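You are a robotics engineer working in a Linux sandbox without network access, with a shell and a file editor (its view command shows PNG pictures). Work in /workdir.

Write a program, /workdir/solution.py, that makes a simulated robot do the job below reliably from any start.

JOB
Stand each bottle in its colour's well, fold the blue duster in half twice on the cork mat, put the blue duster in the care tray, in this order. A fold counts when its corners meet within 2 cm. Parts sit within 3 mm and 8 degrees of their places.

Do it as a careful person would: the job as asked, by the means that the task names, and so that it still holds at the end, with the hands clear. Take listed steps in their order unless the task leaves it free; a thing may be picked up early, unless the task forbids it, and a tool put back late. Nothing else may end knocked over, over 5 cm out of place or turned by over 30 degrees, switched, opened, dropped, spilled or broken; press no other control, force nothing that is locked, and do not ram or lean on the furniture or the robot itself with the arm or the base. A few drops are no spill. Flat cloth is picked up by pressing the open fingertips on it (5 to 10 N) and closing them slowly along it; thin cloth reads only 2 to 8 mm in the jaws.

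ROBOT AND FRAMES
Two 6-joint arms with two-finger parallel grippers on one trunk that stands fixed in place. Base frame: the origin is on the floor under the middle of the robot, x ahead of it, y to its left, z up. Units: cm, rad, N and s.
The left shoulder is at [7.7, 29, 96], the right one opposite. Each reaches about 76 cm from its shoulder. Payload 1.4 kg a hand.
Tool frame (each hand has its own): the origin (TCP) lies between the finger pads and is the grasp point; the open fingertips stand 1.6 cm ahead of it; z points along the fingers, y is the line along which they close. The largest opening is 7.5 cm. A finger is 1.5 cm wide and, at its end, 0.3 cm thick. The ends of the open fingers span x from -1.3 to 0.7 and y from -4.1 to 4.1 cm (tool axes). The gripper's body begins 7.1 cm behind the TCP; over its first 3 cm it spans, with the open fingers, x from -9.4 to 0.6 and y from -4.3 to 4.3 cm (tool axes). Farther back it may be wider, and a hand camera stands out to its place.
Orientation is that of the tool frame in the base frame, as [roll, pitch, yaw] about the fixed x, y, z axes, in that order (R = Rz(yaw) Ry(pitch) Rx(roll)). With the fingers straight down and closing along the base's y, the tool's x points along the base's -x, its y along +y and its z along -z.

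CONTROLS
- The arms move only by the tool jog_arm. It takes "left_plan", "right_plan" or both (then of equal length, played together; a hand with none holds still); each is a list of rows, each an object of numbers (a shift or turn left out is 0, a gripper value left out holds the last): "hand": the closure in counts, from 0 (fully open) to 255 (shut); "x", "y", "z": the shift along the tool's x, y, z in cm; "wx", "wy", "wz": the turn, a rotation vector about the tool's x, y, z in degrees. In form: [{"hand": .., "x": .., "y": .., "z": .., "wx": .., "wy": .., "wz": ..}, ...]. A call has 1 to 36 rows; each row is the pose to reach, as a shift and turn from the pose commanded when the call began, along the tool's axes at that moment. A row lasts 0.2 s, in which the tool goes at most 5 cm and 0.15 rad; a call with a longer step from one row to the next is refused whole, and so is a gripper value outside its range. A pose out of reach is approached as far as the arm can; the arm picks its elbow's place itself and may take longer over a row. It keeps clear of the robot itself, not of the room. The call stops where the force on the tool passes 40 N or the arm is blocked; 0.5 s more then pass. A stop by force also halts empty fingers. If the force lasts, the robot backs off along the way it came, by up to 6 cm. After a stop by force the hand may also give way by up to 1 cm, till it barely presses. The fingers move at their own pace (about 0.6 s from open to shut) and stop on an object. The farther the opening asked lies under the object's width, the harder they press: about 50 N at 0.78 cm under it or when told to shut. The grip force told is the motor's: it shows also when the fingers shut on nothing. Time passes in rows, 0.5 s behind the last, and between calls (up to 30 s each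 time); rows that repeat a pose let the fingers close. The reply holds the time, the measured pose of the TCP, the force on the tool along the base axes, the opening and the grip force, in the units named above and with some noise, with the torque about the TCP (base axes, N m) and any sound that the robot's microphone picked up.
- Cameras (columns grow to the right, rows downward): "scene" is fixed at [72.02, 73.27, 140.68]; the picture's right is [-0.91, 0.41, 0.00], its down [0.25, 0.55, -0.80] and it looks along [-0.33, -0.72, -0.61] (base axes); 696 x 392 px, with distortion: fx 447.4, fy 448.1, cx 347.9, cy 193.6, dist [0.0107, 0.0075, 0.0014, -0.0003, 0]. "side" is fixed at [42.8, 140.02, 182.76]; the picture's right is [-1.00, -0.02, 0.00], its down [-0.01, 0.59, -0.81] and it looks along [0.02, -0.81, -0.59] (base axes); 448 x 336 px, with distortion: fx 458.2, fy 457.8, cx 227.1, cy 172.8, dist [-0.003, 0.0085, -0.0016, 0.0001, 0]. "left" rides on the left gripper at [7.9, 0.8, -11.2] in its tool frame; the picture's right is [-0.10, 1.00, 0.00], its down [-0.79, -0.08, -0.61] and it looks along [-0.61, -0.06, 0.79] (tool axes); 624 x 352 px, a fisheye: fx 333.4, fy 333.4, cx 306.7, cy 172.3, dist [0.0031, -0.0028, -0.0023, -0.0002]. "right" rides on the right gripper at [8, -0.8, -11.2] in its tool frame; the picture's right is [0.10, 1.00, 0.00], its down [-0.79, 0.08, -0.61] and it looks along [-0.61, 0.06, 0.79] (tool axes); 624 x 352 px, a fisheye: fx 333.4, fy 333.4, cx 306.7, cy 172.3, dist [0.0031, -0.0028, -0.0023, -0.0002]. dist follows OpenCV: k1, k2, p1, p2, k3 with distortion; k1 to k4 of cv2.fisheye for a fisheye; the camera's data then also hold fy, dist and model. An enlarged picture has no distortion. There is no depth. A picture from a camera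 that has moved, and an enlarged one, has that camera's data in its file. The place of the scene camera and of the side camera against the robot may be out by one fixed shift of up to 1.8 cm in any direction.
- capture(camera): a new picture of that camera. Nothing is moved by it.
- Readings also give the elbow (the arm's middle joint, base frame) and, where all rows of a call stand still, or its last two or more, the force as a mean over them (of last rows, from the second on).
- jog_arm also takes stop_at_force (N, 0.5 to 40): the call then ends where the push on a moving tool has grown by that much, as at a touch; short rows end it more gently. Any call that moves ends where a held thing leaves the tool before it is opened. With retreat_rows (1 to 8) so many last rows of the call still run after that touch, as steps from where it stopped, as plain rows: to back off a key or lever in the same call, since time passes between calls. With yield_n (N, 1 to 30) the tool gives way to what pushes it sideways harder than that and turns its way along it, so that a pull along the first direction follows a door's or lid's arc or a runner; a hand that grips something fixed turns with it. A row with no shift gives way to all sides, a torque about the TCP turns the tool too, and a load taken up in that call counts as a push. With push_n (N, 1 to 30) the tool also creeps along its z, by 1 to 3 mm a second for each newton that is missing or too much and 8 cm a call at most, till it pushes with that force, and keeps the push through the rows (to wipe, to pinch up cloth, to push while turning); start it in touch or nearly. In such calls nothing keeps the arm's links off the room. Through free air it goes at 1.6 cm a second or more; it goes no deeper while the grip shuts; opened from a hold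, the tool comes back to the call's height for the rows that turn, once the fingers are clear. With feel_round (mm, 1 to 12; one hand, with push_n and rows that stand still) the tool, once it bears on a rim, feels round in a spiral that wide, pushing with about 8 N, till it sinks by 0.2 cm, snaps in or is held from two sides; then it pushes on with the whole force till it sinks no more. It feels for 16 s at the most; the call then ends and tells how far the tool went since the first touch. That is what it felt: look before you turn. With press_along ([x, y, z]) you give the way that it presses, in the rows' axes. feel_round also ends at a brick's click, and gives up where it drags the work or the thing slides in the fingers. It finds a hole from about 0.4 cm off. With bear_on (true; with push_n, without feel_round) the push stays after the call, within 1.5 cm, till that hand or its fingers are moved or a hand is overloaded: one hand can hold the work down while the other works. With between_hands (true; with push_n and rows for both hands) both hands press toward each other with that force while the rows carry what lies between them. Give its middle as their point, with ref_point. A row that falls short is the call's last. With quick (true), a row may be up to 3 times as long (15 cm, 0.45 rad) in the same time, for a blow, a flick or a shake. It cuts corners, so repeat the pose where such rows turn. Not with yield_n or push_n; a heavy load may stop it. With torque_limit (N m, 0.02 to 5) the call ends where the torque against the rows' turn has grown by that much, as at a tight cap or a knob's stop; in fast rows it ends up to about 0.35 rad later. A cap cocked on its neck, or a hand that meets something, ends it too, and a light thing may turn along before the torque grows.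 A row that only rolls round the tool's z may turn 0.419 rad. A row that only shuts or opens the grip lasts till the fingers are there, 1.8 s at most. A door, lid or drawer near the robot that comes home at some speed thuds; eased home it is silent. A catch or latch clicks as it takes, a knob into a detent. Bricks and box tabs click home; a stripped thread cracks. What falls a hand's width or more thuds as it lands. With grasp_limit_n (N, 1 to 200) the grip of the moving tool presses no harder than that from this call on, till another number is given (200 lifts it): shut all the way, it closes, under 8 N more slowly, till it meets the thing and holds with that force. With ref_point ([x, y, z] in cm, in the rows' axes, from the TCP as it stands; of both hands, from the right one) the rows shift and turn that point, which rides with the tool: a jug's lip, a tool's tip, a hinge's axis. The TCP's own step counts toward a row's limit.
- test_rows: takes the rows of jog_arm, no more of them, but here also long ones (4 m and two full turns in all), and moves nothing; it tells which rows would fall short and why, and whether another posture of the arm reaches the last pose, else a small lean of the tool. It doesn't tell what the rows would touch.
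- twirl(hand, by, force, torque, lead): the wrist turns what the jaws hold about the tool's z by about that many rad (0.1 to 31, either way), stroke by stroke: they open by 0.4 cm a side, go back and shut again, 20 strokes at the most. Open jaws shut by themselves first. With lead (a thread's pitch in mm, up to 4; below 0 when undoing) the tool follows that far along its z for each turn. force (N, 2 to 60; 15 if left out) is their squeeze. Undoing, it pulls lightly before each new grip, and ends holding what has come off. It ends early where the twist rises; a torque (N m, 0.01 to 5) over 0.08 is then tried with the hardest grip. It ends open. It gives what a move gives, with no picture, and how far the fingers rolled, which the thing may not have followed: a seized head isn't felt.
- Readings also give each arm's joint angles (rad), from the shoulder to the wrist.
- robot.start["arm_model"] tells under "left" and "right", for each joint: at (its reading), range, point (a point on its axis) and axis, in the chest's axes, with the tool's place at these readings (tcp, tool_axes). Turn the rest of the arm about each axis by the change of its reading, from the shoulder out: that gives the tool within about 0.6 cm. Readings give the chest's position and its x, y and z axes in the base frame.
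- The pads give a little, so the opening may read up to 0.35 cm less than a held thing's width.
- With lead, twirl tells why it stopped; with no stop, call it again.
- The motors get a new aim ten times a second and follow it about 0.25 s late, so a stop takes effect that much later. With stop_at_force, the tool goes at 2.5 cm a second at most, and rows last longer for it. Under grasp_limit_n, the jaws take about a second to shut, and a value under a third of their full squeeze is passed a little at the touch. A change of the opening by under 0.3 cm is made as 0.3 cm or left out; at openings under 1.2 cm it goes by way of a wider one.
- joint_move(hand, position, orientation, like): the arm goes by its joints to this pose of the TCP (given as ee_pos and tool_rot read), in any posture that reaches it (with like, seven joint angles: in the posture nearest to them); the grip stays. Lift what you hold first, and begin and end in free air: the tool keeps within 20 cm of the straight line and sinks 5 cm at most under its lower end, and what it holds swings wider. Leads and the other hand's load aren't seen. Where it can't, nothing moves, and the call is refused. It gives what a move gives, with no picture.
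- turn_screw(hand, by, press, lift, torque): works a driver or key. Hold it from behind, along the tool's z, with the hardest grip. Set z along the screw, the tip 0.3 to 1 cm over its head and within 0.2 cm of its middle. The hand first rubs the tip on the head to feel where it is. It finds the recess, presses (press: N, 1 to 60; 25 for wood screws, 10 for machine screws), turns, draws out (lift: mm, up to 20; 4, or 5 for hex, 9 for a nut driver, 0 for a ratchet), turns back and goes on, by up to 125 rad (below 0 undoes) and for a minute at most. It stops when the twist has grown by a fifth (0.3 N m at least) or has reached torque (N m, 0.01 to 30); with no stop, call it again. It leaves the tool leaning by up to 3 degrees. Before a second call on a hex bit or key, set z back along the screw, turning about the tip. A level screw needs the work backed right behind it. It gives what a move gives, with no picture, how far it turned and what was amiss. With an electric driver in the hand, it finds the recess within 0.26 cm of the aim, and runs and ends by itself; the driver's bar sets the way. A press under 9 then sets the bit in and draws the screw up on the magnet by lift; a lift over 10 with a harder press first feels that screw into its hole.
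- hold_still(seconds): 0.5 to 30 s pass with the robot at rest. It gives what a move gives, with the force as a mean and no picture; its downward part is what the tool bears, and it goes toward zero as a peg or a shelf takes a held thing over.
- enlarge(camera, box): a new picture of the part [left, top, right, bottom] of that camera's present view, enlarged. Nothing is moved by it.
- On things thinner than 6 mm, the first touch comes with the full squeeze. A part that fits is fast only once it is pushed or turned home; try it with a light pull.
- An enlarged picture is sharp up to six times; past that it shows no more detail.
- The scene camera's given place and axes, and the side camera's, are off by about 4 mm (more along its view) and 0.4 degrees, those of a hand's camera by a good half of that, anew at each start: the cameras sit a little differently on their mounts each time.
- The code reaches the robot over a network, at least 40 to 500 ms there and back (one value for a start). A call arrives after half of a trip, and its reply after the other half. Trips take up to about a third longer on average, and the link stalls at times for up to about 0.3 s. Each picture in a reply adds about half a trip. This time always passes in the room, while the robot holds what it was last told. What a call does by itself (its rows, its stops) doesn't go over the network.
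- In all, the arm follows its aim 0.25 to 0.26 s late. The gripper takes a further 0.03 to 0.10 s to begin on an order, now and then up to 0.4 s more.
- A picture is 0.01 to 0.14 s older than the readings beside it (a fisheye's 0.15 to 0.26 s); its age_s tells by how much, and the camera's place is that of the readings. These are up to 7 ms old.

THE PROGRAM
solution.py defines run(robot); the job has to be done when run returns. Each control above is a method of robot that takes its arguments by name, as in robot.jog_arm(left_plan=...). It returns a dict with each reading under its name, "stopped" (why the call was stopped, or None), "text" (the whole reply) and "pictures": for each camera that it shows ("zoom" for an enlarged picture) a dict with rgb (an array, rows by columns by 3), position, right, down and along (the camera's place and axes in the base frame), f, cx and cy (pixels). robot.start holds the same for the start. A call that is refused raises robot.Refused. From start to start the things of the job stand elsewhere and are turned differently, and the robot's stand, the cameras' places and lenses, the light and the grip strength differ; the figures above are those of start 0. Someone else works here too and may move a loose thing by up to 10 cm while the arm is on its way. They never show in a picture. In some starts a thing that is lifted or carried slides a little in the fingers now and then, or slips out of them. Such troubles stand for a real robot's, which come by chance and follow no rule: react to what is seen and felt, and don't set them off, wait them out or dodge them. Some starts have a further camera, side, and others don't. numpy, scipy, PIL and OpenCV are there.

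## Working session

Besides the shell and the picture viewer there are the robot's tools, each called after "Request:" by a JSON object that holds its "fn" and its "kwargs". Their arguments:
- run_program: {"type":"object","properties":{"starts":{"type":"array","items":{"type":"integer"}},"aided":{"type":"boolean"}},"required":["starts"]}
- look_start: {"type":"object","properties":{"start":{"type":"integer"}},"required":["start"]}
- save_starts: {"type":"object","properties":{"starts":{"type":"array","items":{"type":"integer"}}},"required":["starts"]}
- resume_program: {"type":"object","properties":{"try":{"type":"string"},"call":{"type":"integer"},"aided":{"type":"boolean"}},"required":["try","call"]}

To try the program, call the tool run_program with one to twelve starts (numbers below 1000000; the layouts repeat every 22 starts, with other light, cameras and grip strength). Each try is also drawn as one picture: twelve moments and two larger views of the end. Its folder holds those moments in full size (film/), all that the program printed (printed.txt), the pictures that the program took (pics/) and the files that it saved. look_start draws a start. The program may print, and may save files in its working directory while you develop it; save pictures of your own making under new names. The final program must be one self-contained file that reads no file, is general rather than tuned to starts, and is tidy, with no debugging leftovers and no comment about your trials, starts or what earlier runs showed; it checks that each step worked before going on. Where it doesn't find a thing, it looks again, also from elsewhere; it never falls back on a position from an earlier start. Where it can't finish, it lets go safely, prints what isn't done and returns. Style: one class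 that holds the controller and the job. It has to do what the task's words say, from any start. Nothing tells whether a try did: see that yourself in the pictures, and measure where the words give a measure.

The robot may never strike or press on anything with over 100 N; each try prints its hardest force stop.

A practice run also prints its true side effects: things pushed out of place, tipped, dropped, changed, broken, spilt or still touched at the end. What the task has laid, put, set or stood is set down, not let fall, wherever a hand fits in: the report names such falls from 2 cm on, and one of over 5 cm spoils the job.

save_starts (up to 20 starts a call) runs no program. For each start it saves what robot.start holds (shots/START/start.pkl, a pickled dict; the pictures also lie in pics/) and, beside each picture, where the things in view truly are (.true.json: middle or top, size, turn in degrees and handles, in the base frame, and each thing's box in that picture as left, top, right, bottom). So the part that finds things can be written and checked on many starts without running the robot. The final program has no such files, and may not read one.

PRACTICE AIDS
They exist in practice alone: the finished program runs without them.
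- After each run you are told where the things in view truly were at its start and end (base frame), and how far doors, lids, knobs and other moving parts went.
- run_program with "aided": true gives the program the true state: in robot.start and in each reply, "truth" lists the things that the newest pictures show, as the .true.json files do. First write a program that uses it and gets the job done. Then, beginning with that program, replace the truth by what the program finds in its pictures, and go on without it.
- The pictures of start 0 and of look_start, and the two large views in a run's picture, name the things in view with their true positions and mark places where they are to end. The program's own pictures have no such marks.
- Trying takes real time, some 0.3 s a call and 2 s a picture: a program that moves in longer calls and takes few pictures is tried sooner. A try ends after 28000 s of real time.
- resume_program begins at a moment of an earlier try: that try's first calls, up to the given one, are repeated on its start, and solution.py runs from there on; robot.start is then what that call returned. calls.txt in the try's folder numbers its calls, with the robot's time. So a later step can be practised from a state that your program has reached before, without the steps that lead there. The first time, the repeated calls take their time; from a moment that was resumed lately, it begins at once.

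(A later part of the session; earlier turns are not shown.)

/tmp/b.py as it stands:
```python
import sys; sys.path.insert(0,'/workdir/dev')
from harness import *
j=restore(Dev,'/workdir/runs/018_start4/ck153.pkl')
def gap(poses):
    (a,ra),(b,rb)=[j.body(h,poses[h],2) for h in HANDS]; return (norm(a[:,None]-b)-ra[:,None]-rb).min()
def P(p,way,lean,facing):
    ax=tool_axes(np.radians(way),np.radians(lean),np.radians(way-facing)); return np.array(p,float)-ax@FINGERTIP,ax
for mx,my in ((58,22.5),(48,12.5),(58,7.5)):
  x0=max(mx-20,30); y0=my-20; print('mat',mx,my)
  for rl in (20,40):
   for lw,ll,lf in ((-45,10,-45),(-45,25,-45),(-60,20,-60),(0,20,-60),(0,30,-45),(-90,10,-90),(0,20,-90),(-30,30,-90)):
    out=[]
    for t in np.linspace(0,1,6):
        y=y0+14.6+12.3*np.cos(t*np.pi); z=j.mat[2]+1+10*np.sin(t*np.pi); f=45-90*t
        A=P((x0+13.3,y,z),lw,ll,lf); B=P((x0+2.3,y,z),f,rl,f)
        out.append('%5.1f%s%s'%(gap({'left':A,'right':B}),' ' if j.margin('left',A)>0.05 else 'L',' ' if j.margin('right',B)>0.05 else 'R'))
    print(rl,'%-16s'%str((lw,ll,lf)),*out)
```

```bash
cd /workdir; cat src/50_duster.py src/20_outline.py; sed -n 255,383p src/10_geom.py
```

```text
    # ------------------------------------------------------------ seeing the duster

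    def duster_votes(self, view, grid):
        """For cells on the mat's plane: 1 where a view shows the duster, -1 where it shows none."""
        rgb = np.nan_to_num(sample(view.rgb, project(view, at_height(grid, self.mat[2] + 0.1))))
        warm, light = warmth(rgb), rgb.sum(-1)
        inside = MAT_SIDE / 2 - abs((grid - self.mat[:2]) @ turn(UP * self.mat_yaw)[:2, :2]).max(-1)
        bare = np.where(inside > 0.3, warm > 0.06, (warm > -0.07) & (light > 220) & (light < 560))
        return (warm < -0.08).astype(np.float32) - bare

    def look_at_duster(self, hands=("left",)):
        """Map the duster from the fixed cameras and these hands' cameras."""
        grid = plane_grid(self.duster_place, 34, MAP_STEP)
        around = at_height(rectangle(self.duster_place, 0, 50), self.mat[2])
        views = [self.look_closer(name, around) for name in self.fixed]
        views += [self.look(hand) for hand in hands]
        votes = np.array([self.duster_votes(view, grid) for view in views])
        mask = ndimage.binary_opening((votes.max(0) > 0) & (votes.min(0) >= 0), iterations=2)
        parts, count = ndimage.label(mask)
        if count == 0:
            return None
        mask = ndimage.binary_fill_holes(parts == 1 + np.bincount(parts[mask])[1:].argmax())
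        return make_map(grid, mask, ~votes.any(0), views)

    def overlook(self, hand, point):
        """A pose from which a hand's camera sees the place past its own fingers."""
        base = self.arms[hand].base[:2]
        place = base + unit(point - base) * np.clip(norm(point - base) - 19, 20, 42)
        place[1] = min(place[1], -8) if hand == "right" else max(place[1], 12)
        return self.reachable(hand, at_height(place, self.mat[2] + 29), 0.2)

    def survey_duster(self, keeper=None):
        """Stand back and map the duster; look from elsewhere too where a part is hidden.

        The `keeper` is a hand that goes on holding it."""
        free = [hand for hand in HANDS if hand != keeper]
        for attempt, hands in enumerate((free[:1], free[:1], free)):
            place = self.work_place() + [6, DUSTER_SIDE / 2] if keeper else self.duster_place
            self.travel({hand: self.overlook(hand, place) if hand in hands
                         else self.lookout(hand, 0.1) for hand in free}, FULL_OPENING)
            duster = self.look_at_duster(hands)
            if duster is not None:
                self.duster_place = duster.middle
                if keeper or duster.hidden < 3 or attempt == 2:
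                    return duster
        raise Unfinished("the duster was not found")

    def shift_seen(self, hand, duster, point, sight):
        """How far a hand's camera sees the duster's outline, within `sight` of a point, off the
        map's; or None if the duster isn't there any more."""
        view, flat, reach = self.look(hand), box_of(duster).filled > 0.95, 6
        missing = (self.duster_votes(view, duster.grid)[duster.mask] < 0).mean()
        votes = self.duster_votes(view, plane_grid(point, sight, MAP_STEP))
        depth = duster.depth_at(plane_grid(point, sight + reach * MAP_STEP, MAP_STEP))
        match = cv2.matchTemplate(np.sign(depth).astype(np.float32), votes, cv2.TM_CCORR)
        depth = depth[reach:-reach, reach:-reach]
        misfit = (abs(votes).sum() - match) / 2 / (abs(votes[abs(depth) < 0.5]).sum() + 1)
        shifts = -plane_grid(np.zeros(2), reach * MAP_STEP, MAP_STEP)
        best = (misfit + 0.04 * norm(shifts) ** 2).argmin()
        self.note("seen", hand, shifts.reshape(-1, 2)[best], misfit.flat[best], misfit[reach, reach], missing)
        if flat and missing > 0.08:
            return None
        if misfit.flat[best] < 0.45:
            return shifts.reshape(-1, 2)[best]
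        return np.zeros(2) if (votes[depth > 0] < 0).mean() < 0.2 and misfit.flat[best] < 3 - 2 * flat else None

    # ------------------------------------------------------------ pinching the duster

    def on_mat(self, place, height=0.0):
        return at_height(place, self.mat[2] + height)

    def pinch_stances(self, spots, holding=()):
        """The stances in which hands pinch at their spots, or None if there are none. A hand
        that is `holding` the duster keeps its fingertips in place and leans to make room."""
        places = [{hand: self.tip(hand) for hand in holding} for _ in range(2)]
        wishes = {hand: self.stance(hand) for hand in holding}
        for hand, spot in spots.items():
            outward = self.outward(hand, spot.anchor)
            facing = outward + wrap(bearing(spot.inward) + np.pi / 2 - outward, np.pi)
            places[0][hand] = self.on_mat(spot.anchor - spot.inward * spot.slide * spot.width / 2, 1.5)
            places[1][hand] = self.on_mat(spot.anchor + 0.5 * direction(outward), -0.5)
            wishes[hand] = upright(facing if spot.facing is None else spot.facing)
        stances, lack = self.stances_for(places, wishes, level=spots)
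        self.note("stances", {h: np.degrees(v).round() for h, v in stances.items()}, lack, *[np.degrees(wishes[h][2]) for h in spots])
        fit = all(norm(stances[hand][:2]) < 1.05 and abs(stances[hand][2] - wishes[hand][2]) < 0.85
                  for hand in spots)
        return stances if fit and lack < 0.9 else None

    def hover(self, places, height, stances):
        """Poses that hold hands' fingertips over places on the mat."""
        return {hand: self.tip_pose(self.on_mat(place, height), stances[hand])
                for hand, place in places.items()}

    def press(self, hand, spot):
        """Bear on the duster and shut the fingers; in a scoop, the outer one does the sliding
        and is kept lower by the thickness of the layers.

        The wrist is turned against the give that the push causes in it."""
        (position, axes), tip, arm = self.pose(hand), self.tip(hand), self.arms[hand]
        wrist = forward(arm, inverse(arm, position, axes)[0])[2][3]
        hinge = at_height(across(direction(self.outward(hand, wrist))), 0)
        spin = -WRIST_GIVE * spot.push * (np.cross(tip - wrist, UP) @ hinge) * hinge
        swing, down = np.cross(spin, position - wrist), (self.mat[2] - 0.8 - tip[2]) * UP
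        closing = at_height(unit(axes[:2, 1]) * np.sign(axes[:2, 1] @ spot.inward), 0)

        def row(sunk, braced, opening):
            tilt = turn(np.cross(closing, UP) * np.arcsin(spot.step / max(opening, 2.2)) * min(2 * sunk, 1))
            still = tip + closing * spot.slide * spot.width / 2 + max(spot.step, 0) * UP
            moved = still - tilt @ (tip - position + closing * spot.slide * opening / 2) - position
            return make_row((moved + down * sunk + swing * braced) @ axes,
                            turn_vector(turn(spin * braced) @ tilt) @ axes, opening)

        rows = [row(sunk, braced, spot.width)
                for sunk, braced in ((0.25, 0), (0.5, 0), (0.75, 0.1), (1, 0.5), *[(1, 1)] * 4)]
        rows += [row(1, 1, opening)
                 for opening in np.linspace(spot.width, spot.end, int(abs(spot.width - spot.end) / 0.55) + 1)[1:]]
        self.jog({hand: rows}, push_n=spot.push, press_along=(-UP @ axes).tolist(), grasp_limit_n=200)
        if not spot.end:
            self.set_fingers([hand], 0)
        if spot.dwell:
            self.state = self.robot.hold_still(seconds=spot.dwell)
        return swing, spin

    def ease_up(self, braces, height):
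        """Take back the push and the wrists' turn of a pinch, and lift by about this height."""
        plans = {}
        for hand, (swing, spin) in braces.items():
            axes = self.pose(hand)[1]
            plans[hand] = [make_row(part * ((height + 2) * UP - swing) @ axes, -part * spin @ axes)
                           for part in (0.33, 0.67, 1)]
        self.jog(plans)

    def pinch(self, spots, stances, duster, lift=2.5):
        """Pinch the duster at a spot for each hand and lift it a little. Tells whether all hold it."""
        for hand in stances.keys() - spots.keys():
            if norm(stances[hand] - self.stance(hand)) > 0.05:
                self.move({hand: [self.tip_pose(self.tip(hand), stances[hand])]})
        places = {}
        for hand, spot in spots.items():
            closing = unit(stance_axes(stances[hand])[:2, 1])
            places[hand] = spot.anchor - closing * np.sign(closing @ spot.inward) * spot.slide * spot.width / 2
        above = self.stances_for([{hand: self.on_mat(places[hand], 7) for hand in spots}], stances, stances)[0]
        self.travel(self.hover(places, 7, above), max(spot.width for spot in spots.values()))
        for hand, spot in spots.items():
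            shift = self.shift_seen(hand, duster, places[hand], spot.sight)
            if shift is None or norm(self.tip(hand)[:2] - places[hand]) > 4:
                return False
            places[hand] += shift
        for height in (2.0, 0.9):
            self.move({hand: [pose] for hand, pose in self.hover(places, height, stances).items()}, speed=2.5)
        if any(norm(self.tip(hand) - self.on_mat(places[hand])) > 3.5 for hand in spots):
            return False
        braces = {}
        for hand, spot in spots.items():
            self.note("tip off", hand, self.tip(hand) - self.on_mat(places[hand]), self.stance(hand))
            braces[hand] = self.press(hand, spot)
            self.note("pressed", hand, self.tip(hand) - self.on_mat(spot.anchor))
        self.ease_up(braces, lift)
        self.note("lifted", *[self.opening(hand) for hand in spots], *[self.tip(h) - self.on_mat(p.anchor) for h, p in spots.items()])
        return self.holds_duster(*spots)

    def try_pinch(self, spots, duster, lift=2.5, holding=()):
        stances = self.pinch_stances(spots, holding)
        self.planned(duster, spots)
        return stances is not None and self.pinch(spots, stances, duster, lift)

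    def holds_duster(self, *hands):
        return all(0.06 < self.opening(hand) < 2.5 for hand in hands)

    def sweep(self, lanes, way, path, wishes, speed=2.5):
        """Lead fingertips side by side along a way, through distances from their lanes' starts
        and heights over the mat."""
        return self.lead({hand: [self.on_mat(start + distance * way, height) for distance, height in path]
                          for hand, start in lanes.items()}, wishes, speed)

    def release(self, wipes, opening=2.5):
        """Open hands, stroke the tips that they held flat by these shifts, and lift them clear."""
        stances = {hand: self.stance(hand) for hand in wipes}
        self.set_fingers(wipes, opening)
        self.lead({hand: [self.tip(hand) + at_height(wipe, 0), self.tip(hand) + at_height(1.2 * wipe, 6)]
                   for hand, wipe in wipes.items()}, stances, speed=2.5)

    def let_go(self, hands):
        """Set down what these hands may hold of the duster, open them and lift them clear."""
        holders = [hand for hand in hands if self.holds_duster(hand)]
        self.sweep({hand: self.tip(hand)[:2] for hand in holders}, AHEAD, [(0, 1.5)], None)
        if low := [hand for hand in hands if self.tip(hand)[2] < self.mat[2] + 5]:
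            self.release({hand: 2 * AHEAD * (hand in holders) for hand in low}, 4.5)

# ---------------------------------------------------------------- the duster's outline

def make_map(grid, mask, unseen, views):
    """The duster seen from above: its area, outline and the corners of that outline."""
    depth = MAP_STEP * ndimage.gaussian_filter(
        ndimage.distance_transform_edt(mask) - ndimage.distance_transform_edt(~mask), 1)

    def depth_at(points):
        cells = np.moveaxis((points - grid[0, 0])[..., ::-1] / MAP_STEP, -1, 0)
        return ndimage.map_coordinates(depth, cells.reshape(2, -1), order=1,
                                       mode="nearest").reshape(cells.shape[1:])

    contour = max(cv2.findContours(mask.astype(np.uint8), cv2.RETR_EXTERNAL,
                                   cv2.CHAIN_APPROX_NONE)[0], key=len)
    outline = grid[0, 0] + MAP_STEP * contour[::-1, 0]
    ahead, behind = (np.roll(outline, steps, 0) - outline for steps in (-11, 11))
    angles = np.arctan2((across(ahead) * behind).sum(1), (ahead * behind).sum(1)) % (2 * np.pi)
    angles = ndimage.gaussian_filter1d(angles, 1.5, mode="wrap")
    sharpest = angles == ndimage.minimum_filter1d(angles, 21, mode="wrap")
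    hidden = unseen & (abs(depth + 0.7) < 0.25)
    cut_off = ndimage.uniform_filter(1.0 * hidden, 15)[contour[::-1, 0, 1], contour[::-1, 0, 0]] > 0.06
    return SimpleNamespace(
        grid=grid, mask=mask, views=views, depth_at=depth_at, outline=outline, angles=angles,
        tips=np.flatnonzero(sharpest & (angles < 2.6) & ~cut_off), middle=grid[mask].mean(0),
        area=mask.sum() * MAP_STEP ** 2, hidden=hidden.sum() * MAP_STEP ** 2 / 0.5)


def scoop(rim, inward, bite=3.25, width=4.2, facing=None, step=0.0, end=0.0):
    """A pinch at the rim: one finger holds the cloth down, the other comes from the bare mat.

    For several layers that one is kept lower by `step`. With an `end` wider than `width` it
    strokes outward instead."""
    return SimpleNamespace(anchor=rim + bite * inward, inward=inward, width=width, end=end, facing=facing,
                           slide=1.0, step=step, push=PINCH_FORCE - (step > 0), sight=5, dwell=0)


def ridge(place, along, width=4.5, facing=None, sight=17):
    """A pinch inside the outline: both fingers slide, and push up a ridge between them."""
    return SimpleNamespace(anchor=place, inward=across(along), width=width, end=0.0, facing=facing,
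                           slide=0.0, step=0.0, push=PINCH_FORCE, sight=sight, dwell=0)


def spot_at_tip(duster, tip, bite):
    """A pinch along the middle of a tip of the outline."""
    point = duster.outline[tip]
    inward = unit(duster.grid[duster.mask & (norm(duster.grid - point) < 5)].mean(0) - point)
    return scoop(point, inward, bite, bite + 1.2)


def tips_by(duster, cost):
    """The tips of the outline, in the order of a cost of their places and of their bluntness."""
    costs = cost(duster.outline[duster.tips]) + 4 * np.maximum(duster.angles[duster.tips] - 1.8, 0)
    return [tip for tip_cost, tip in sorted(zip(costs, duster.tips)) if tip_cost < costs.min() + 6]


def box_of(duster):
    """The rectangle round the duster: its sides' ways and lengths, how well it is filled, and a
    function that gives its points by their shares of the way ahead and to the left."""
    angle = wrap(np.radians(cv2.minAreaRect(duster.outline.astype(np.float32))[2]), np.pi / 2)
    ways = np.array([direction(angle), across(direction(angle))])
    low, high = np.percentile(duster.outline @ ways.T, [8, 92], axis=0)
    return SimpleNamespace(ahead=ways[0], left=ways[1], size=high - low,
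                           filled=duster.area / np.prod(high - low),
                           at=lambda *shares: (low + shares * (high - low)) @ ways)


def shortfall(duster, box, shares):
    """How far the outline stays behind a corner of its box, and the way in from that corner."""
    inward = unit(np.array([box.ahead, box.left]).T @ (0.5 - np.array(shares)))
    return ((duster.outline - box.at(*shares)) @ inward).min(), inward


def folds_shown(box):
    """How many neat folds in half a box round the duster tells of, or None. An open duster may
    have a narrow band turned over along its far edge."""
    if box.filled > 0.94 and 27.5 < box.size[1] < 31 and 24 < box.size[0] < 31:
        return 0
    for folds, size in ((1, [HALF_SIDE, DUSTER_SIDE]), (2, [HALF_SIDE] * 2)):
        if box.filled > 0.955 and (abs(box.size - size) < SIZE_TOLERANCE).all():
            return folds
    return None
def match_bottle(colour, views, feet, axis):
    """Among a grid of feet, the one where a bottle with this axis matches the pictures best, and
    its score in each of them (up to 1)."""
    scores = []
    for view in views:
        has, offset = shows_colour(view.rgb, colour).astype(np.float32), view.position - feet
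        toward = unit(offset - (offset @ axis)[..., None] * axis) * BOTTLE_RADIUS
        side = np.cross(axis, toward)

        def share(*offsets):
            return np.nan_to_num(np.mean([sample(has, project(view, feet + offset)) for offset in offsets], 0))

        label = share(*(0.75 * toward + 0.65 * k * side + z * axis for k in (-1, 1) for z in (3.0, 5.0, 6.9)))
        cap = share(*(0.35 * k * side + z * axis for k in (-1, 1) for z in (9.3, 10.6)))
        blank = share(toward + 1.5 * axis, toward + 8.0 * axis,
                      *(k * side + z * axis for k, z in ((1.4, 4), (-1.4, 4), (1, 10.5), (-1, 10.5))))
        scores.append(np.maximum(0.7 * label + 0.3 * cap - blank, 0))
    best = cv2.GaussianBlur(sum(scores), (0, 0), 1).argmax()
    return feet.reshape(-1, 3)[best], np.array([score.flat[best] for score in scores])


def ring_rim(view, centre, axis):
    """Points on both rims of a well's ring, and points inside its colour."""
    spokes = at_height(direction(np.arange(0, 2 * np.pi, 0.13)).T, 0)
    inner, outer = RING_RADII
    return (centre + np.r_[inner * spokes, outer * spokes],
            centre + np.r_[(inner + 0.1) * spokes, (outer - 0.1) * spokes])


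def blank_out(view, points):
    """Mark the part of a picture that lies between these points as unknown."""
    pixels = project(view, points.reshape(-1, 3))
    pixels = pixels[pixels[:, 0] > -1e3]
    if len(pixels) > 2:
        cv2.fillConvexPoly(view.rgb, cv2.convexHull(pixels.round().astype(np.int32)), (np.nan,) * 3)


def fit_rims(colour, views, rims, origin, axis, spread):
    """Fit a bottle or a ring to pictures; `spread` is the doubt in x, y, z and its lean.

    Returns its origin, its axis and the share of its rims that fits."""
    def placed(x):
        spin, pivot = turn(x[3:] * spread[3]), BOTTLE_GRASP_HEIGHT * axis
        return origin + x[:3] * spread[:3] + pivot - spin @ pivot, spin

    def misfit(x):
        base, spin = placed(x)
        return np.concatenate([x] + [
            np.arcsinh(((project(view, base + rim @ spin.T) - pixels) * inward).sum(1) / 0.7)
            for view, rim, pixels, inward in seen])

    x = np.zeros(6)
    for reach, sought in ((0.9, colour), (0.5, colour), (0.4, None), (0.25, None), (0.15, None)):
        base, spin = placed(x)
        seen, count = [], 0
        for view in views:
            rim, inside = rims(view, base, spin @ axis)
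            pixels_per_cm = view.focal[0] / norm(view.position - rim.mean(0))
            found, pixels, inward = rim_edges(view, sought, rim, inside,
                                              max(2.0, reach * pixels_per_cm))
            seen.append((view, (rim[found] - base) @ spin, pixels[found], inward[found]))
            count += len(rim)
        fit = least_squares(misfit, x, max_nfev=15)
        x = fit.x
    base, spin = placed(x)
    return base, spin @ axis, (abs(fit.fun[6:]) < 1.5).sum() / count


def rim_edges(view, colour, rim, inside, reach):
    """Edges near rim points, of a colour or else of any kind: which were found, the pixels and
    the ways along which they were sought."""
    pixels = project(view, rim)
    inward = unit(project(view, inside) - pixels)
    steps = np.arange(-reach - 2, reach + 2.1, 0.5)
    strips = sum(sample(view.rgb, (pixels + k * across(inward))[:, None]
                        + steps[:, None] * inward[:, None]) for k in (-1, 0, 1)) / 3
    contrast = np.nan_to_num(norm(strips[:, 6:-2] ** 0.5 - strips[:, 2:-6] ** 0.5))
    if colour:
        has = shows_colour(strips, colour)
        contrast *= has[:, 8:] & ~has[:, :-8]
    best = (contrast * np.exp(-(steps[4:-4] / reach) ** 2 / 2)).argmax(1)
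    peak = contrast[np.arange(len(rim)), best]
    weight = np.maximum(contrast - 0.7 * peak[:, None], 0)
    weight *= abs(steps[4:-4] - steps[4:-4][best, None]) < 2.1
    shift = weight @ steps[4:-4] / (weight.sum(1) + 1e-9)
    return peak > 1.0, pixels + shift[:, None] * inward, inward


def mat_edge_rays(view, corners, reach):
    """Rays to the mat's rim, sought within `reach` pixels of where it is expected.

    Returns the rays in the camera's axes and, for each, the two ends of its edge."""
    image = cv2.GaussianBlur(view.rgb, (0, 0), 0.8)
    steps = np.arange(-reach - 5, reach + 5.1, 0.5)
    found, ends = [], []
    for side in range(4):
        first, second = corners[side], corners[(side + 1) % 4]
        inward = at_height(across(unit(second - first)), 0)
        points = first + np.linspace(0.03, 0.97, 36)[:, None] * (second - first)
        pixels = project(view, points)
        normal = across(unit(project(view, points + 0.1 * unit(second - first)) - pixels))
        normal *= np.sign(((project(view, points + 0.1 * inward) - pixels) * normal).sum(1))[:, None]
        strips = np.nan_to_num(sample(image, pixels[:, None] + steps[:, None] * normal[:, None]))
        warm, light = warmth(strips), strips.sum(-1)
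        outer, inner = np.s_[:, :-14], np.s_[:, 14:]
        ratio = light[outer] / (light[inner] + 1)
        plausible = ((light[inner] > 100) & (ratio > 0.6) & (ratio < 1.7)
                     & (abs(warm[outer]) < 0.13) & (warm[inner] > 0.1) & (warm[inner] < 0.4))
        rise = (warm[inner] - warm[outer]) * plausible
        for row, best in enumerate(rise.argmax(1)):
            if rise[row, best] > 0.11 and 3 <= best < rise.shape[1] - 3:
                window = np.s_[best - 3:best + 18]
                slope = np.diff(warm[row, window])
                slope = np.maximum(slope - 0.2 * slope.max(), 0)
                shift = slope @ (steps[window][1:] - 0.25) / slope.sum()
                found.append(pixels[row] + shift * normal[row])
                flank_shows = (view.position - first) @ inward < 0
                ends.append(np.array([first, second]) - UP * MAT_THICKNESS * flank_shows / 2)
    if len(found) < 12:
        return None
    return sight_lines(view, found), np.array(ends)


def edge_misfit(position, axes, rays, ends):
    """How far rays pass from their edges, in thousandths of a rad."""
    planes = unit(np.cross(ends[:, 0] - position, ends[:, 1] - position))
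    return 1000 * ((rays @ axes.T) * planes).sum(1)
```

```bash
cd /workdir; sed -n 1,100p src/30_ctl.py; cat dev/harness.py dev/b.py dev/build.sh
```

```text
class CareKitJob:
    """The controller of both arms and the job that they do."""

    def __init__(self, robot):
        self.robot = robot
        self.state = robot.start
        chest = np.array(self.state["chest position"])
        self.arms = {h: arm_geometry(self.state["arm_model"][h], chest) for h in HANDS}
        self.errors = {h: np.zeros(len(ARM_SPREAD)) for h in HANDS}
        self.edges_seen = {h: [] for h in HANDS}
        self.fixed = [name for name in robot.start["pictures"] if name not in HANDS]
        self.errors.update({name: np.zeros(6) for name in self.fixed})
        self.gains = {name: np.ones(3, np.float32) for name in self.errors}
        self.views = {name: self.make_view(name, picture)
                      for name, picture in robot.start["pictures"].items()}
        self.mounts = {h: (self.views[h].given[0] - self.reading(h)[0]) @ self.reading(h)[1] for h in HANDS}
        self.mat = self.mat_yaw = self.bench = self.duster_place = None
        self.bottles, self.wells, self.seated, self.tray = {}, {}, set(), None
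        self.dropped, self.lying, self.grip = set(), {}, None

    # ------------------------------------------------------------ cameras and calibration

    def make_view(self, name, picture):
        axes = np.array([picture[key] for key in ("right", "down", "along")], float).T
        view = SimpleNamespace(
            name=name, rgb=picture["rgb"] * self.gains[name],
            given=(np.array(picture["position"], float), Rotation.from_matrix(axes).as_matrix()),
            focal=np.array([picture["f"], picture.get("fy", picture["f"])]),
            centre=np.array([picture["cx"], picture["cy"]]),
            dist=np.array(picture.get("dist", np.zeros(5)), float),
            fisheye=picture.get("model") == "fisheye",
            tool=self.reading(name) if name in HANDS else None)
        return self.locate(view)

    def camera_pose(self, view, error):
        position, axes = view.given
        if view.tool is None:
            return position + error[:3], turn(error[3:]) @ axes
        real = true_pose(self.arms[view.name], error, *view.tool)
        mount = view.tool[1].T
        return (real[0] + real[1] @ (mount @ (position - view.tool[0]) + error[15:18]),
                real[1] @ turn(error[18:]) @ mount @ axes)

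    def locate(self, view):
        view.position, view.axes = self.camera_pose(view, self.errors[view.name])
        return view

    def mat_corners(self):
        return at_height(rectangle(self.mat, self.mat_yaw, MAT_SIDE), self.mat[2])

    def find_mat(self):
        """Search the fixed cameras' pictures for a cork square, then fit it and them exactly."""
        step, chest = 0.6, np.array(self.state["chest position"])
        grid = plane_grid(chest + [50, 0, 0], 66, step)
        cells = plane_grid(np.zeros(2), 0.62 * MAT_SIDE, step)
        best = -np.inf
        for z in chest[2] - np.arange(10, 36, 1.5):
            warm = sum(np.nan_to_num(np.clip(sample(
                warmth(self.views[name].rgb), project(self.views[name], at_height(grid, z))),
                0.02, 0.2) - 0.11) for name in self.fixed).astype(np.float32)
            for yaw in np.radians(np.arange(-12, 13, 3)):
                depth = MAT_SIDE / 2 - abs(cells @ turn(UP * yaw)[:2, :2]).max(-1)
                template = np.sign(depth) * (abs(depth) < 2.5)
                score = cv2.filter2D(warm, -1, template.astype(np.float32))
                if score.max() > best:
                    best = score.max()
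                    self.mat = at_height(grid.reshape(-1, 2)[score.argmax()], z)
                    self.mat_yaw = yaw
        for reach in (14, 6, 3):
            self.fit_mat(reach)
        self.bench, self.duster_place = self.mat[2] - MAT_THICKNESS, self.mat[:2]

    def balance(self, view):
        """Set a camera's colour gains so that the bench round the mat comes out mid grey."""
        corners = rectangle(self.mat, self.mat_yaw, MAT_SIDE + 4)
        band = np.linspace(corners, np.roll(corners, 1, 0), 40)
        values = np.nan_to_num(sample(view.rgb, project(view, at_height(band, self.bench))))
        values = values[(abs(warmth(values)) < 0.13) & (values.sum(-1) > 150)]
        if len(values) > 10:
            gain = (125 / np.median(values, 0)).astype(np.float32)
            self.gains[view.name] *= gain
            view.rgb *= gain

    def look(self, name):
        """A new picture. One from a hand is taken once the arm has stopped swinging, and also
        refines that arm's calibration."""
        for _ in range(5):
            time.sleep(STEADYING_TIME * (name in HANDS))
            view = self.make_view(name, self.robot.capture(camera=name)["pictures"][name])
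            if name not in HANDS:
                break
            if norm(view.tool[0] + view.tool[1] @ self.mounts[name] - view.given[0]) < 0.15:
                self.calibrate(view)
                break
            self.state = self.robot.hold_still(seconds=0.7)
        self.views[name] = view
        return view

    def look_closer(self, name, points):
        """An enlarged picture that holds these points, as far as the camera sees them."""
import sys,pickle,time,traceback,os; sys.path.insert(0,'/workdir/dev')
from job import *
np.set_printoptions(precision=2,suppress=True,linewidth=200)
def fmt(v):
    if isinstance(v,(float,np.floating)): return f'{v:.2f}'
    if isinstance(v,dict): return '{'+', '.join(f'{k}: {fmt(x)}' for k,x in v.items())+'}'
    if isinstance(v,(tuple,list)): return '('+', '.join(fmt(x) for x in v)+')'
    return str(v)
class Spy:
    def __init__(s,robot,n=0):
        s.r=robot; s.start=robot.start; s.Refused=robot.Refused; s.n=n; s.truth={}; s.f=open('log.txt','w'); s.t=0; s.see(robot.start); s.calls=[('start',{},{k:v for k,v in robot.start.items() if k!='pictures'})]
    def see(s,rep):
        for t in rep.get('truth') or []: s.truth[t['name']]=dict(s.truth.get(t['name'],{}),**t,n=s.n)
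    def __getattr__(s,name):
        def call(**k):
            s.n+=1
            rep=getattr(s.r,name)(**k); s.see(rep); s.t=rep.get('t',s.t)
            s.calls.append((name,k,{a:b for a,b in rep.items() if a!='pictures'}))
            if name in('capture','enlarge'): s.f.write(f"  #{s.n} {name} {k['camera']}\n")
            else:
                hs=[h for h in HANDS if h+'_plan' in k or k.get('hand')==h] or HANDS
                o={a:b for a,b in k.items() if not a.endswith('_plan') and a!='press_along'}
                s.f.write(f"  #{s.n} t{rep.get('t')} {name} n={len(k.get(hs[0]+'_plan',[]))} {o or ''} "+' | '.join(f"{h[0]} {rep[h+'_ee_pos']} F{rep[h+'_contact_force']} w{rep[h+'_gripper_width']}" for h in hs)+(f" STOP {rep['stopped']}" if rep.get('stopped') else '')+''.join(' SHORT '+l[:5]+l[l.find('(row'):][:110] for l in rep['text'].split('\n') if 'out of reach' in l)+''.join(' LEANT '+l[:150] for l in rep['text'].split('\n') if 'leant' in l)+''.join(' SND '+l for l in rep['text'].split('\n') if 'sound' in l.lower() or 'hear' in l.lower())+'\n')
            s.f.flush(); return rep
        return call
class Dev(CareKitJob):
    def note(s,*v):
        s.robot.f.write(' '.join(fmt(x) for x in v)+'\n'); s.robot.f.flush()
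    def T(s,name,key='centre'):
        return np.array(s.robot.truth[name][key],float)+s.off
    def get_bearings(s):
        super().get_bearings()
        s.off=s.mat-np.array(s.robot.truth['cork mat']['top']) if 'cork mat' in s.robot.truth else np.zeros(3)
    def corners(s,say=True):
        t=s.robot.truth['blue duster']; k=np.array(t['own_corners'])+s.off
        if say: s.note('TRUE corners',(k-s.mat).round(1).tolist(),'open',t.get('lies_open'),'top',t.get('top_z'),'sides',norm(k-np.roll(k,-1,0)).round(1),'n',t['n'])
        return k
    def look_at_duster(s,*a,**k):
        m=super().look_at_duster(*a,**k)
        if m is not None and 'blue duster' in s.robot.truth:
            s.note('MAP',s.robot.n,'area',m.area,'hidden',m.hidden); s.dump_map(m,s.corners())
        elif m is not None: s.note('MAP',s.robot.n,'area',m.area,'hidden',m.hidden); s.dump_map(m,None)
        return m
    def dump_map(s,m,k):
        tops=[np.nan_to_num(sample(v.rgb,project(v,at_height(plane_grid(m.grid[170,170],34,.1),s.mat[2]+.1)))).clip(0,255).astype(np.uint8) for v in m.views]
        s.last_map=f'map{s.robot.n:03d}.pkl'
        pickle.dump(dict(mask=np.packbits(m.mask),unseen=np.packbits(m.mask),shape=m.mask.shape,mat=np.r_[m.grid[170,170],s.mat[2]],corners=k,cams=[(v.name,v.position) for v in m.views],tops=[cv2.imencode('.jpg',t,[1,95])[1] for t in tops],truth=s.robot.truth.get('blue duster')),open(f'map{s.robot.n:03d}.pkl','wb'))
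    def planned(s,m,spots):
        d=pickle.load(open(s.last_map,'rb')); d['spots']={**d.get('spots',{}),**{h:dict(vars(p),place=p.anchor-p.inward*p.width/2) for h,p in spots.items()}}; pickle.dump(d,open(s.last_map,'wb'))
    def grips(s,tag,hands):
        if 'blue duster' not in s.robot.truth: return
        k=s.corners(False)
        s.note(tag,*[f"{h} w{s.opening(h)} corner{norm(k-s.tip(h)).argmin()} d{norm(k-s.tip(h)).min():.1f}" for h in hands])
    def pinch(s,spots,*a,**k):
        ok=super().pinch(spots,*a,**k); s.note('PINCH',ok,*[f'{h} w{s.opening(h)}' for h in spots]); return ok
    def snap(s,name='scene',hands=HANDS,drop=36):
        p=np.array([s.tip(h) for h in hands]); s.look_closer(name,np.r_[p+[0,5,5],p+[0,-5,5],p+[0,5,-drop],p+[0,-5,-drop]])
    def hang(s,*a):
        r=super().hang(*a); s.grips('HUNG span %.1f'%r,a[0]); return r
    def stage(s,name,cam='scene',at=None,size=MAT_SIDE):
        at=s.tray.bed if name in('in3','done3') else at
        s.look_closer(cam,at_height(rectangle(s.mat if at is None else at,0,size),s.mat[2]))
        s.note('STAGE',name,s.robot.n,*[(s.tip(h)-s.mat).round(1) for h in HANDS])
        if 'blue duster' in s.robot.truth: s.spread4(name)
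    def short(s,box,shares,short,tag):
        if 'blue duster' not in s.robot.truth: return
        k=s.corners(False); c=box.at(*shares); j=norm(k[:,:2]-c).argmin(); o=k[(j+2)%4]; sg=np.array(shares)*2-1
        d=(c-k[j,:2])@np.array([box.ahead,box.left]).T*sg
        s.note('CURL','NF'[shares[0]]+'RL'[shares[1]],f'c{j}',tag,'seen',short,'true',d.round(1),'z',k[j,2]-s.mat[2],'diag',norm((k[j]-o)[:2]))
    def spread4(s,tag):
        k=s.corners(False); iu=np.triu_indices(4,1); d=norm(k[:,None,:2]-k[None,:,:2]); d3=norm(k[:,None]-k[None])
        s.note('EXP',tag,(k-s.mat).round(1).tolist(),'d',np.sort(d[iu]).round(1),'3D',np.sort(d3[iu]).round(1)[[1,5]])
    def save(s,tag=''):
        d={k:v for k,v in s.__dict__.items() if k!='robot' and not callable(v)}
        d=pickle.loads(pickle.dumps(d))
        for v in list(d['views'].values()): v.rgb=v.rgb.astype(np.float16)
        for l in d['edges_seen'].values():
            for v,e in l:
                if not any(v is w for w in d['views'].values()): v.rgb=None
        d['state']={k:v for k,v in d['state'].items() if k!='pictures'}
        pickle.dump((d,s.robot.n,s.robot.truth),open(f'ck{s.robot.n}{tag}.pkl','wb')); s.note('CHECKPOINT',s.robot.n,tag)
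def restore(cls,fn,robot=None):
    d,n,truth=pickle.load(open(fn,'rb')); j=cls.__new__(cls); j.__dict__.update(d)
    for v in j.views.values(): v.rgb=v.rgb.astype(np.float32)
    if not hasattr(j,'mounts'): j.mounts={h:(j.views[h].given[0]-j.views[h].tool[0])@j.views[h].tool[1] for h in HANDS}
    if robot is not None: j.robot=Spy(robot,n); j.robot.truth={**truth,**j.robot.truth}; j.state=robot.start if 'left_ee_pos' in robot.start else j.state
    else: j.robot=SimpleNamespace(truth=truth,f=sys.stdout,n=n)
    return j
def guarded(job,f):
    t=time.time()
    try: f(); job.note('END ok',job.robot.t,time.time()-t)
    except Exception: job.note(traceback.format_exc()); print(traceback.format_exc()[-70:])
    pickle.dump(job.robot.calls,open('calls.pkl','wb'))

def resume(cls,robot,table):
    st=int(os.getcwd().split('start')[-1].split('_')[0]); return restore(cls,'/workdir/runs/'+table[st],robot)

def start_no(): return int(os.getcwd().split('start')[-1].split('_')[0])

def pop():
    q=open('/workdir/queue.txt').read().strip().split('\n'); open('/workdir/queue.txt','w').write('\n'.join(q[1:])+'\n'); return eval(q[0])

def close(j,h,tag,size=5):
    p=j.tip(h); ax=j.pose(h)[1]; j.views[h].tool=j.reading(h)
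    pic=j.robot.enlarge(camera=h,box=[200,90,420,214]) if h=='left' else j.robot.enlarge(camera=h,box=[196,90,416,214])
    k=j.corners(False); d=k-p; near=np.argsort(norm(d)); near=[i for i in near if norm(d[i])<7]
    u=unit(ax[:2,1]); j.note('STAGE',tag,'w',j.opening(h),'tip',(p-j.mat).round(1),*[f'c{i} y{d[i,:2]@u:.1f} x{d[i,:2]@across(u):.1f} z{k[i,2]-j.mat[2]:.1f}' for i in sorted(near)])
import sys; sys.path.insert(0,'/workdir/dev')
from harness import *
BASE=dict(bite0=3.0,bite=3.0,short=.9,irons=None,istep=-.1,inset=.4,bias2=.6,walk=[(5,1.2),(9.5,1.5)],lean2=.3,part3=.55,bite3=1.5,end3=6.,wipe3=1.5,until=560)
ORDER=[88,89,90,91,92,93,94,95,96,97,98,99]
def variant(st):
    v=dict(BASE); i=ORDER.index(st)
    v.update([dict(bite=2.9),dict(bite=2.3,bite0=2.6),dict(bite=1.8,bite0=2.3)][i%3])
    v.update(irons=[[(.7,7,0),(.7,7,8)],[(.7,7,8),(.7,14,2)],[(-1.4,7,0),(1.5,7,8)],[(-1.4,12,0),(-1.4,12,0)]][i//3])
    return v
def run(robot):
    j=Dev(Spy(robot)); st=start_no(); j.rounds=16; j.v=variant(st); j.note('VARIANT',{k:x for k,x in j.v.items() if x!=BASE[k]})
    def f():
        j.get_bearings()
        try: j.stand_bottles()
        except Unfinished as e: j.note('BOTTLES',str(e)); return
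        j.fold_and_stow_duster()
    guarded(j,f)
cd /workdir; cat src/*.py > dev/job.py
```

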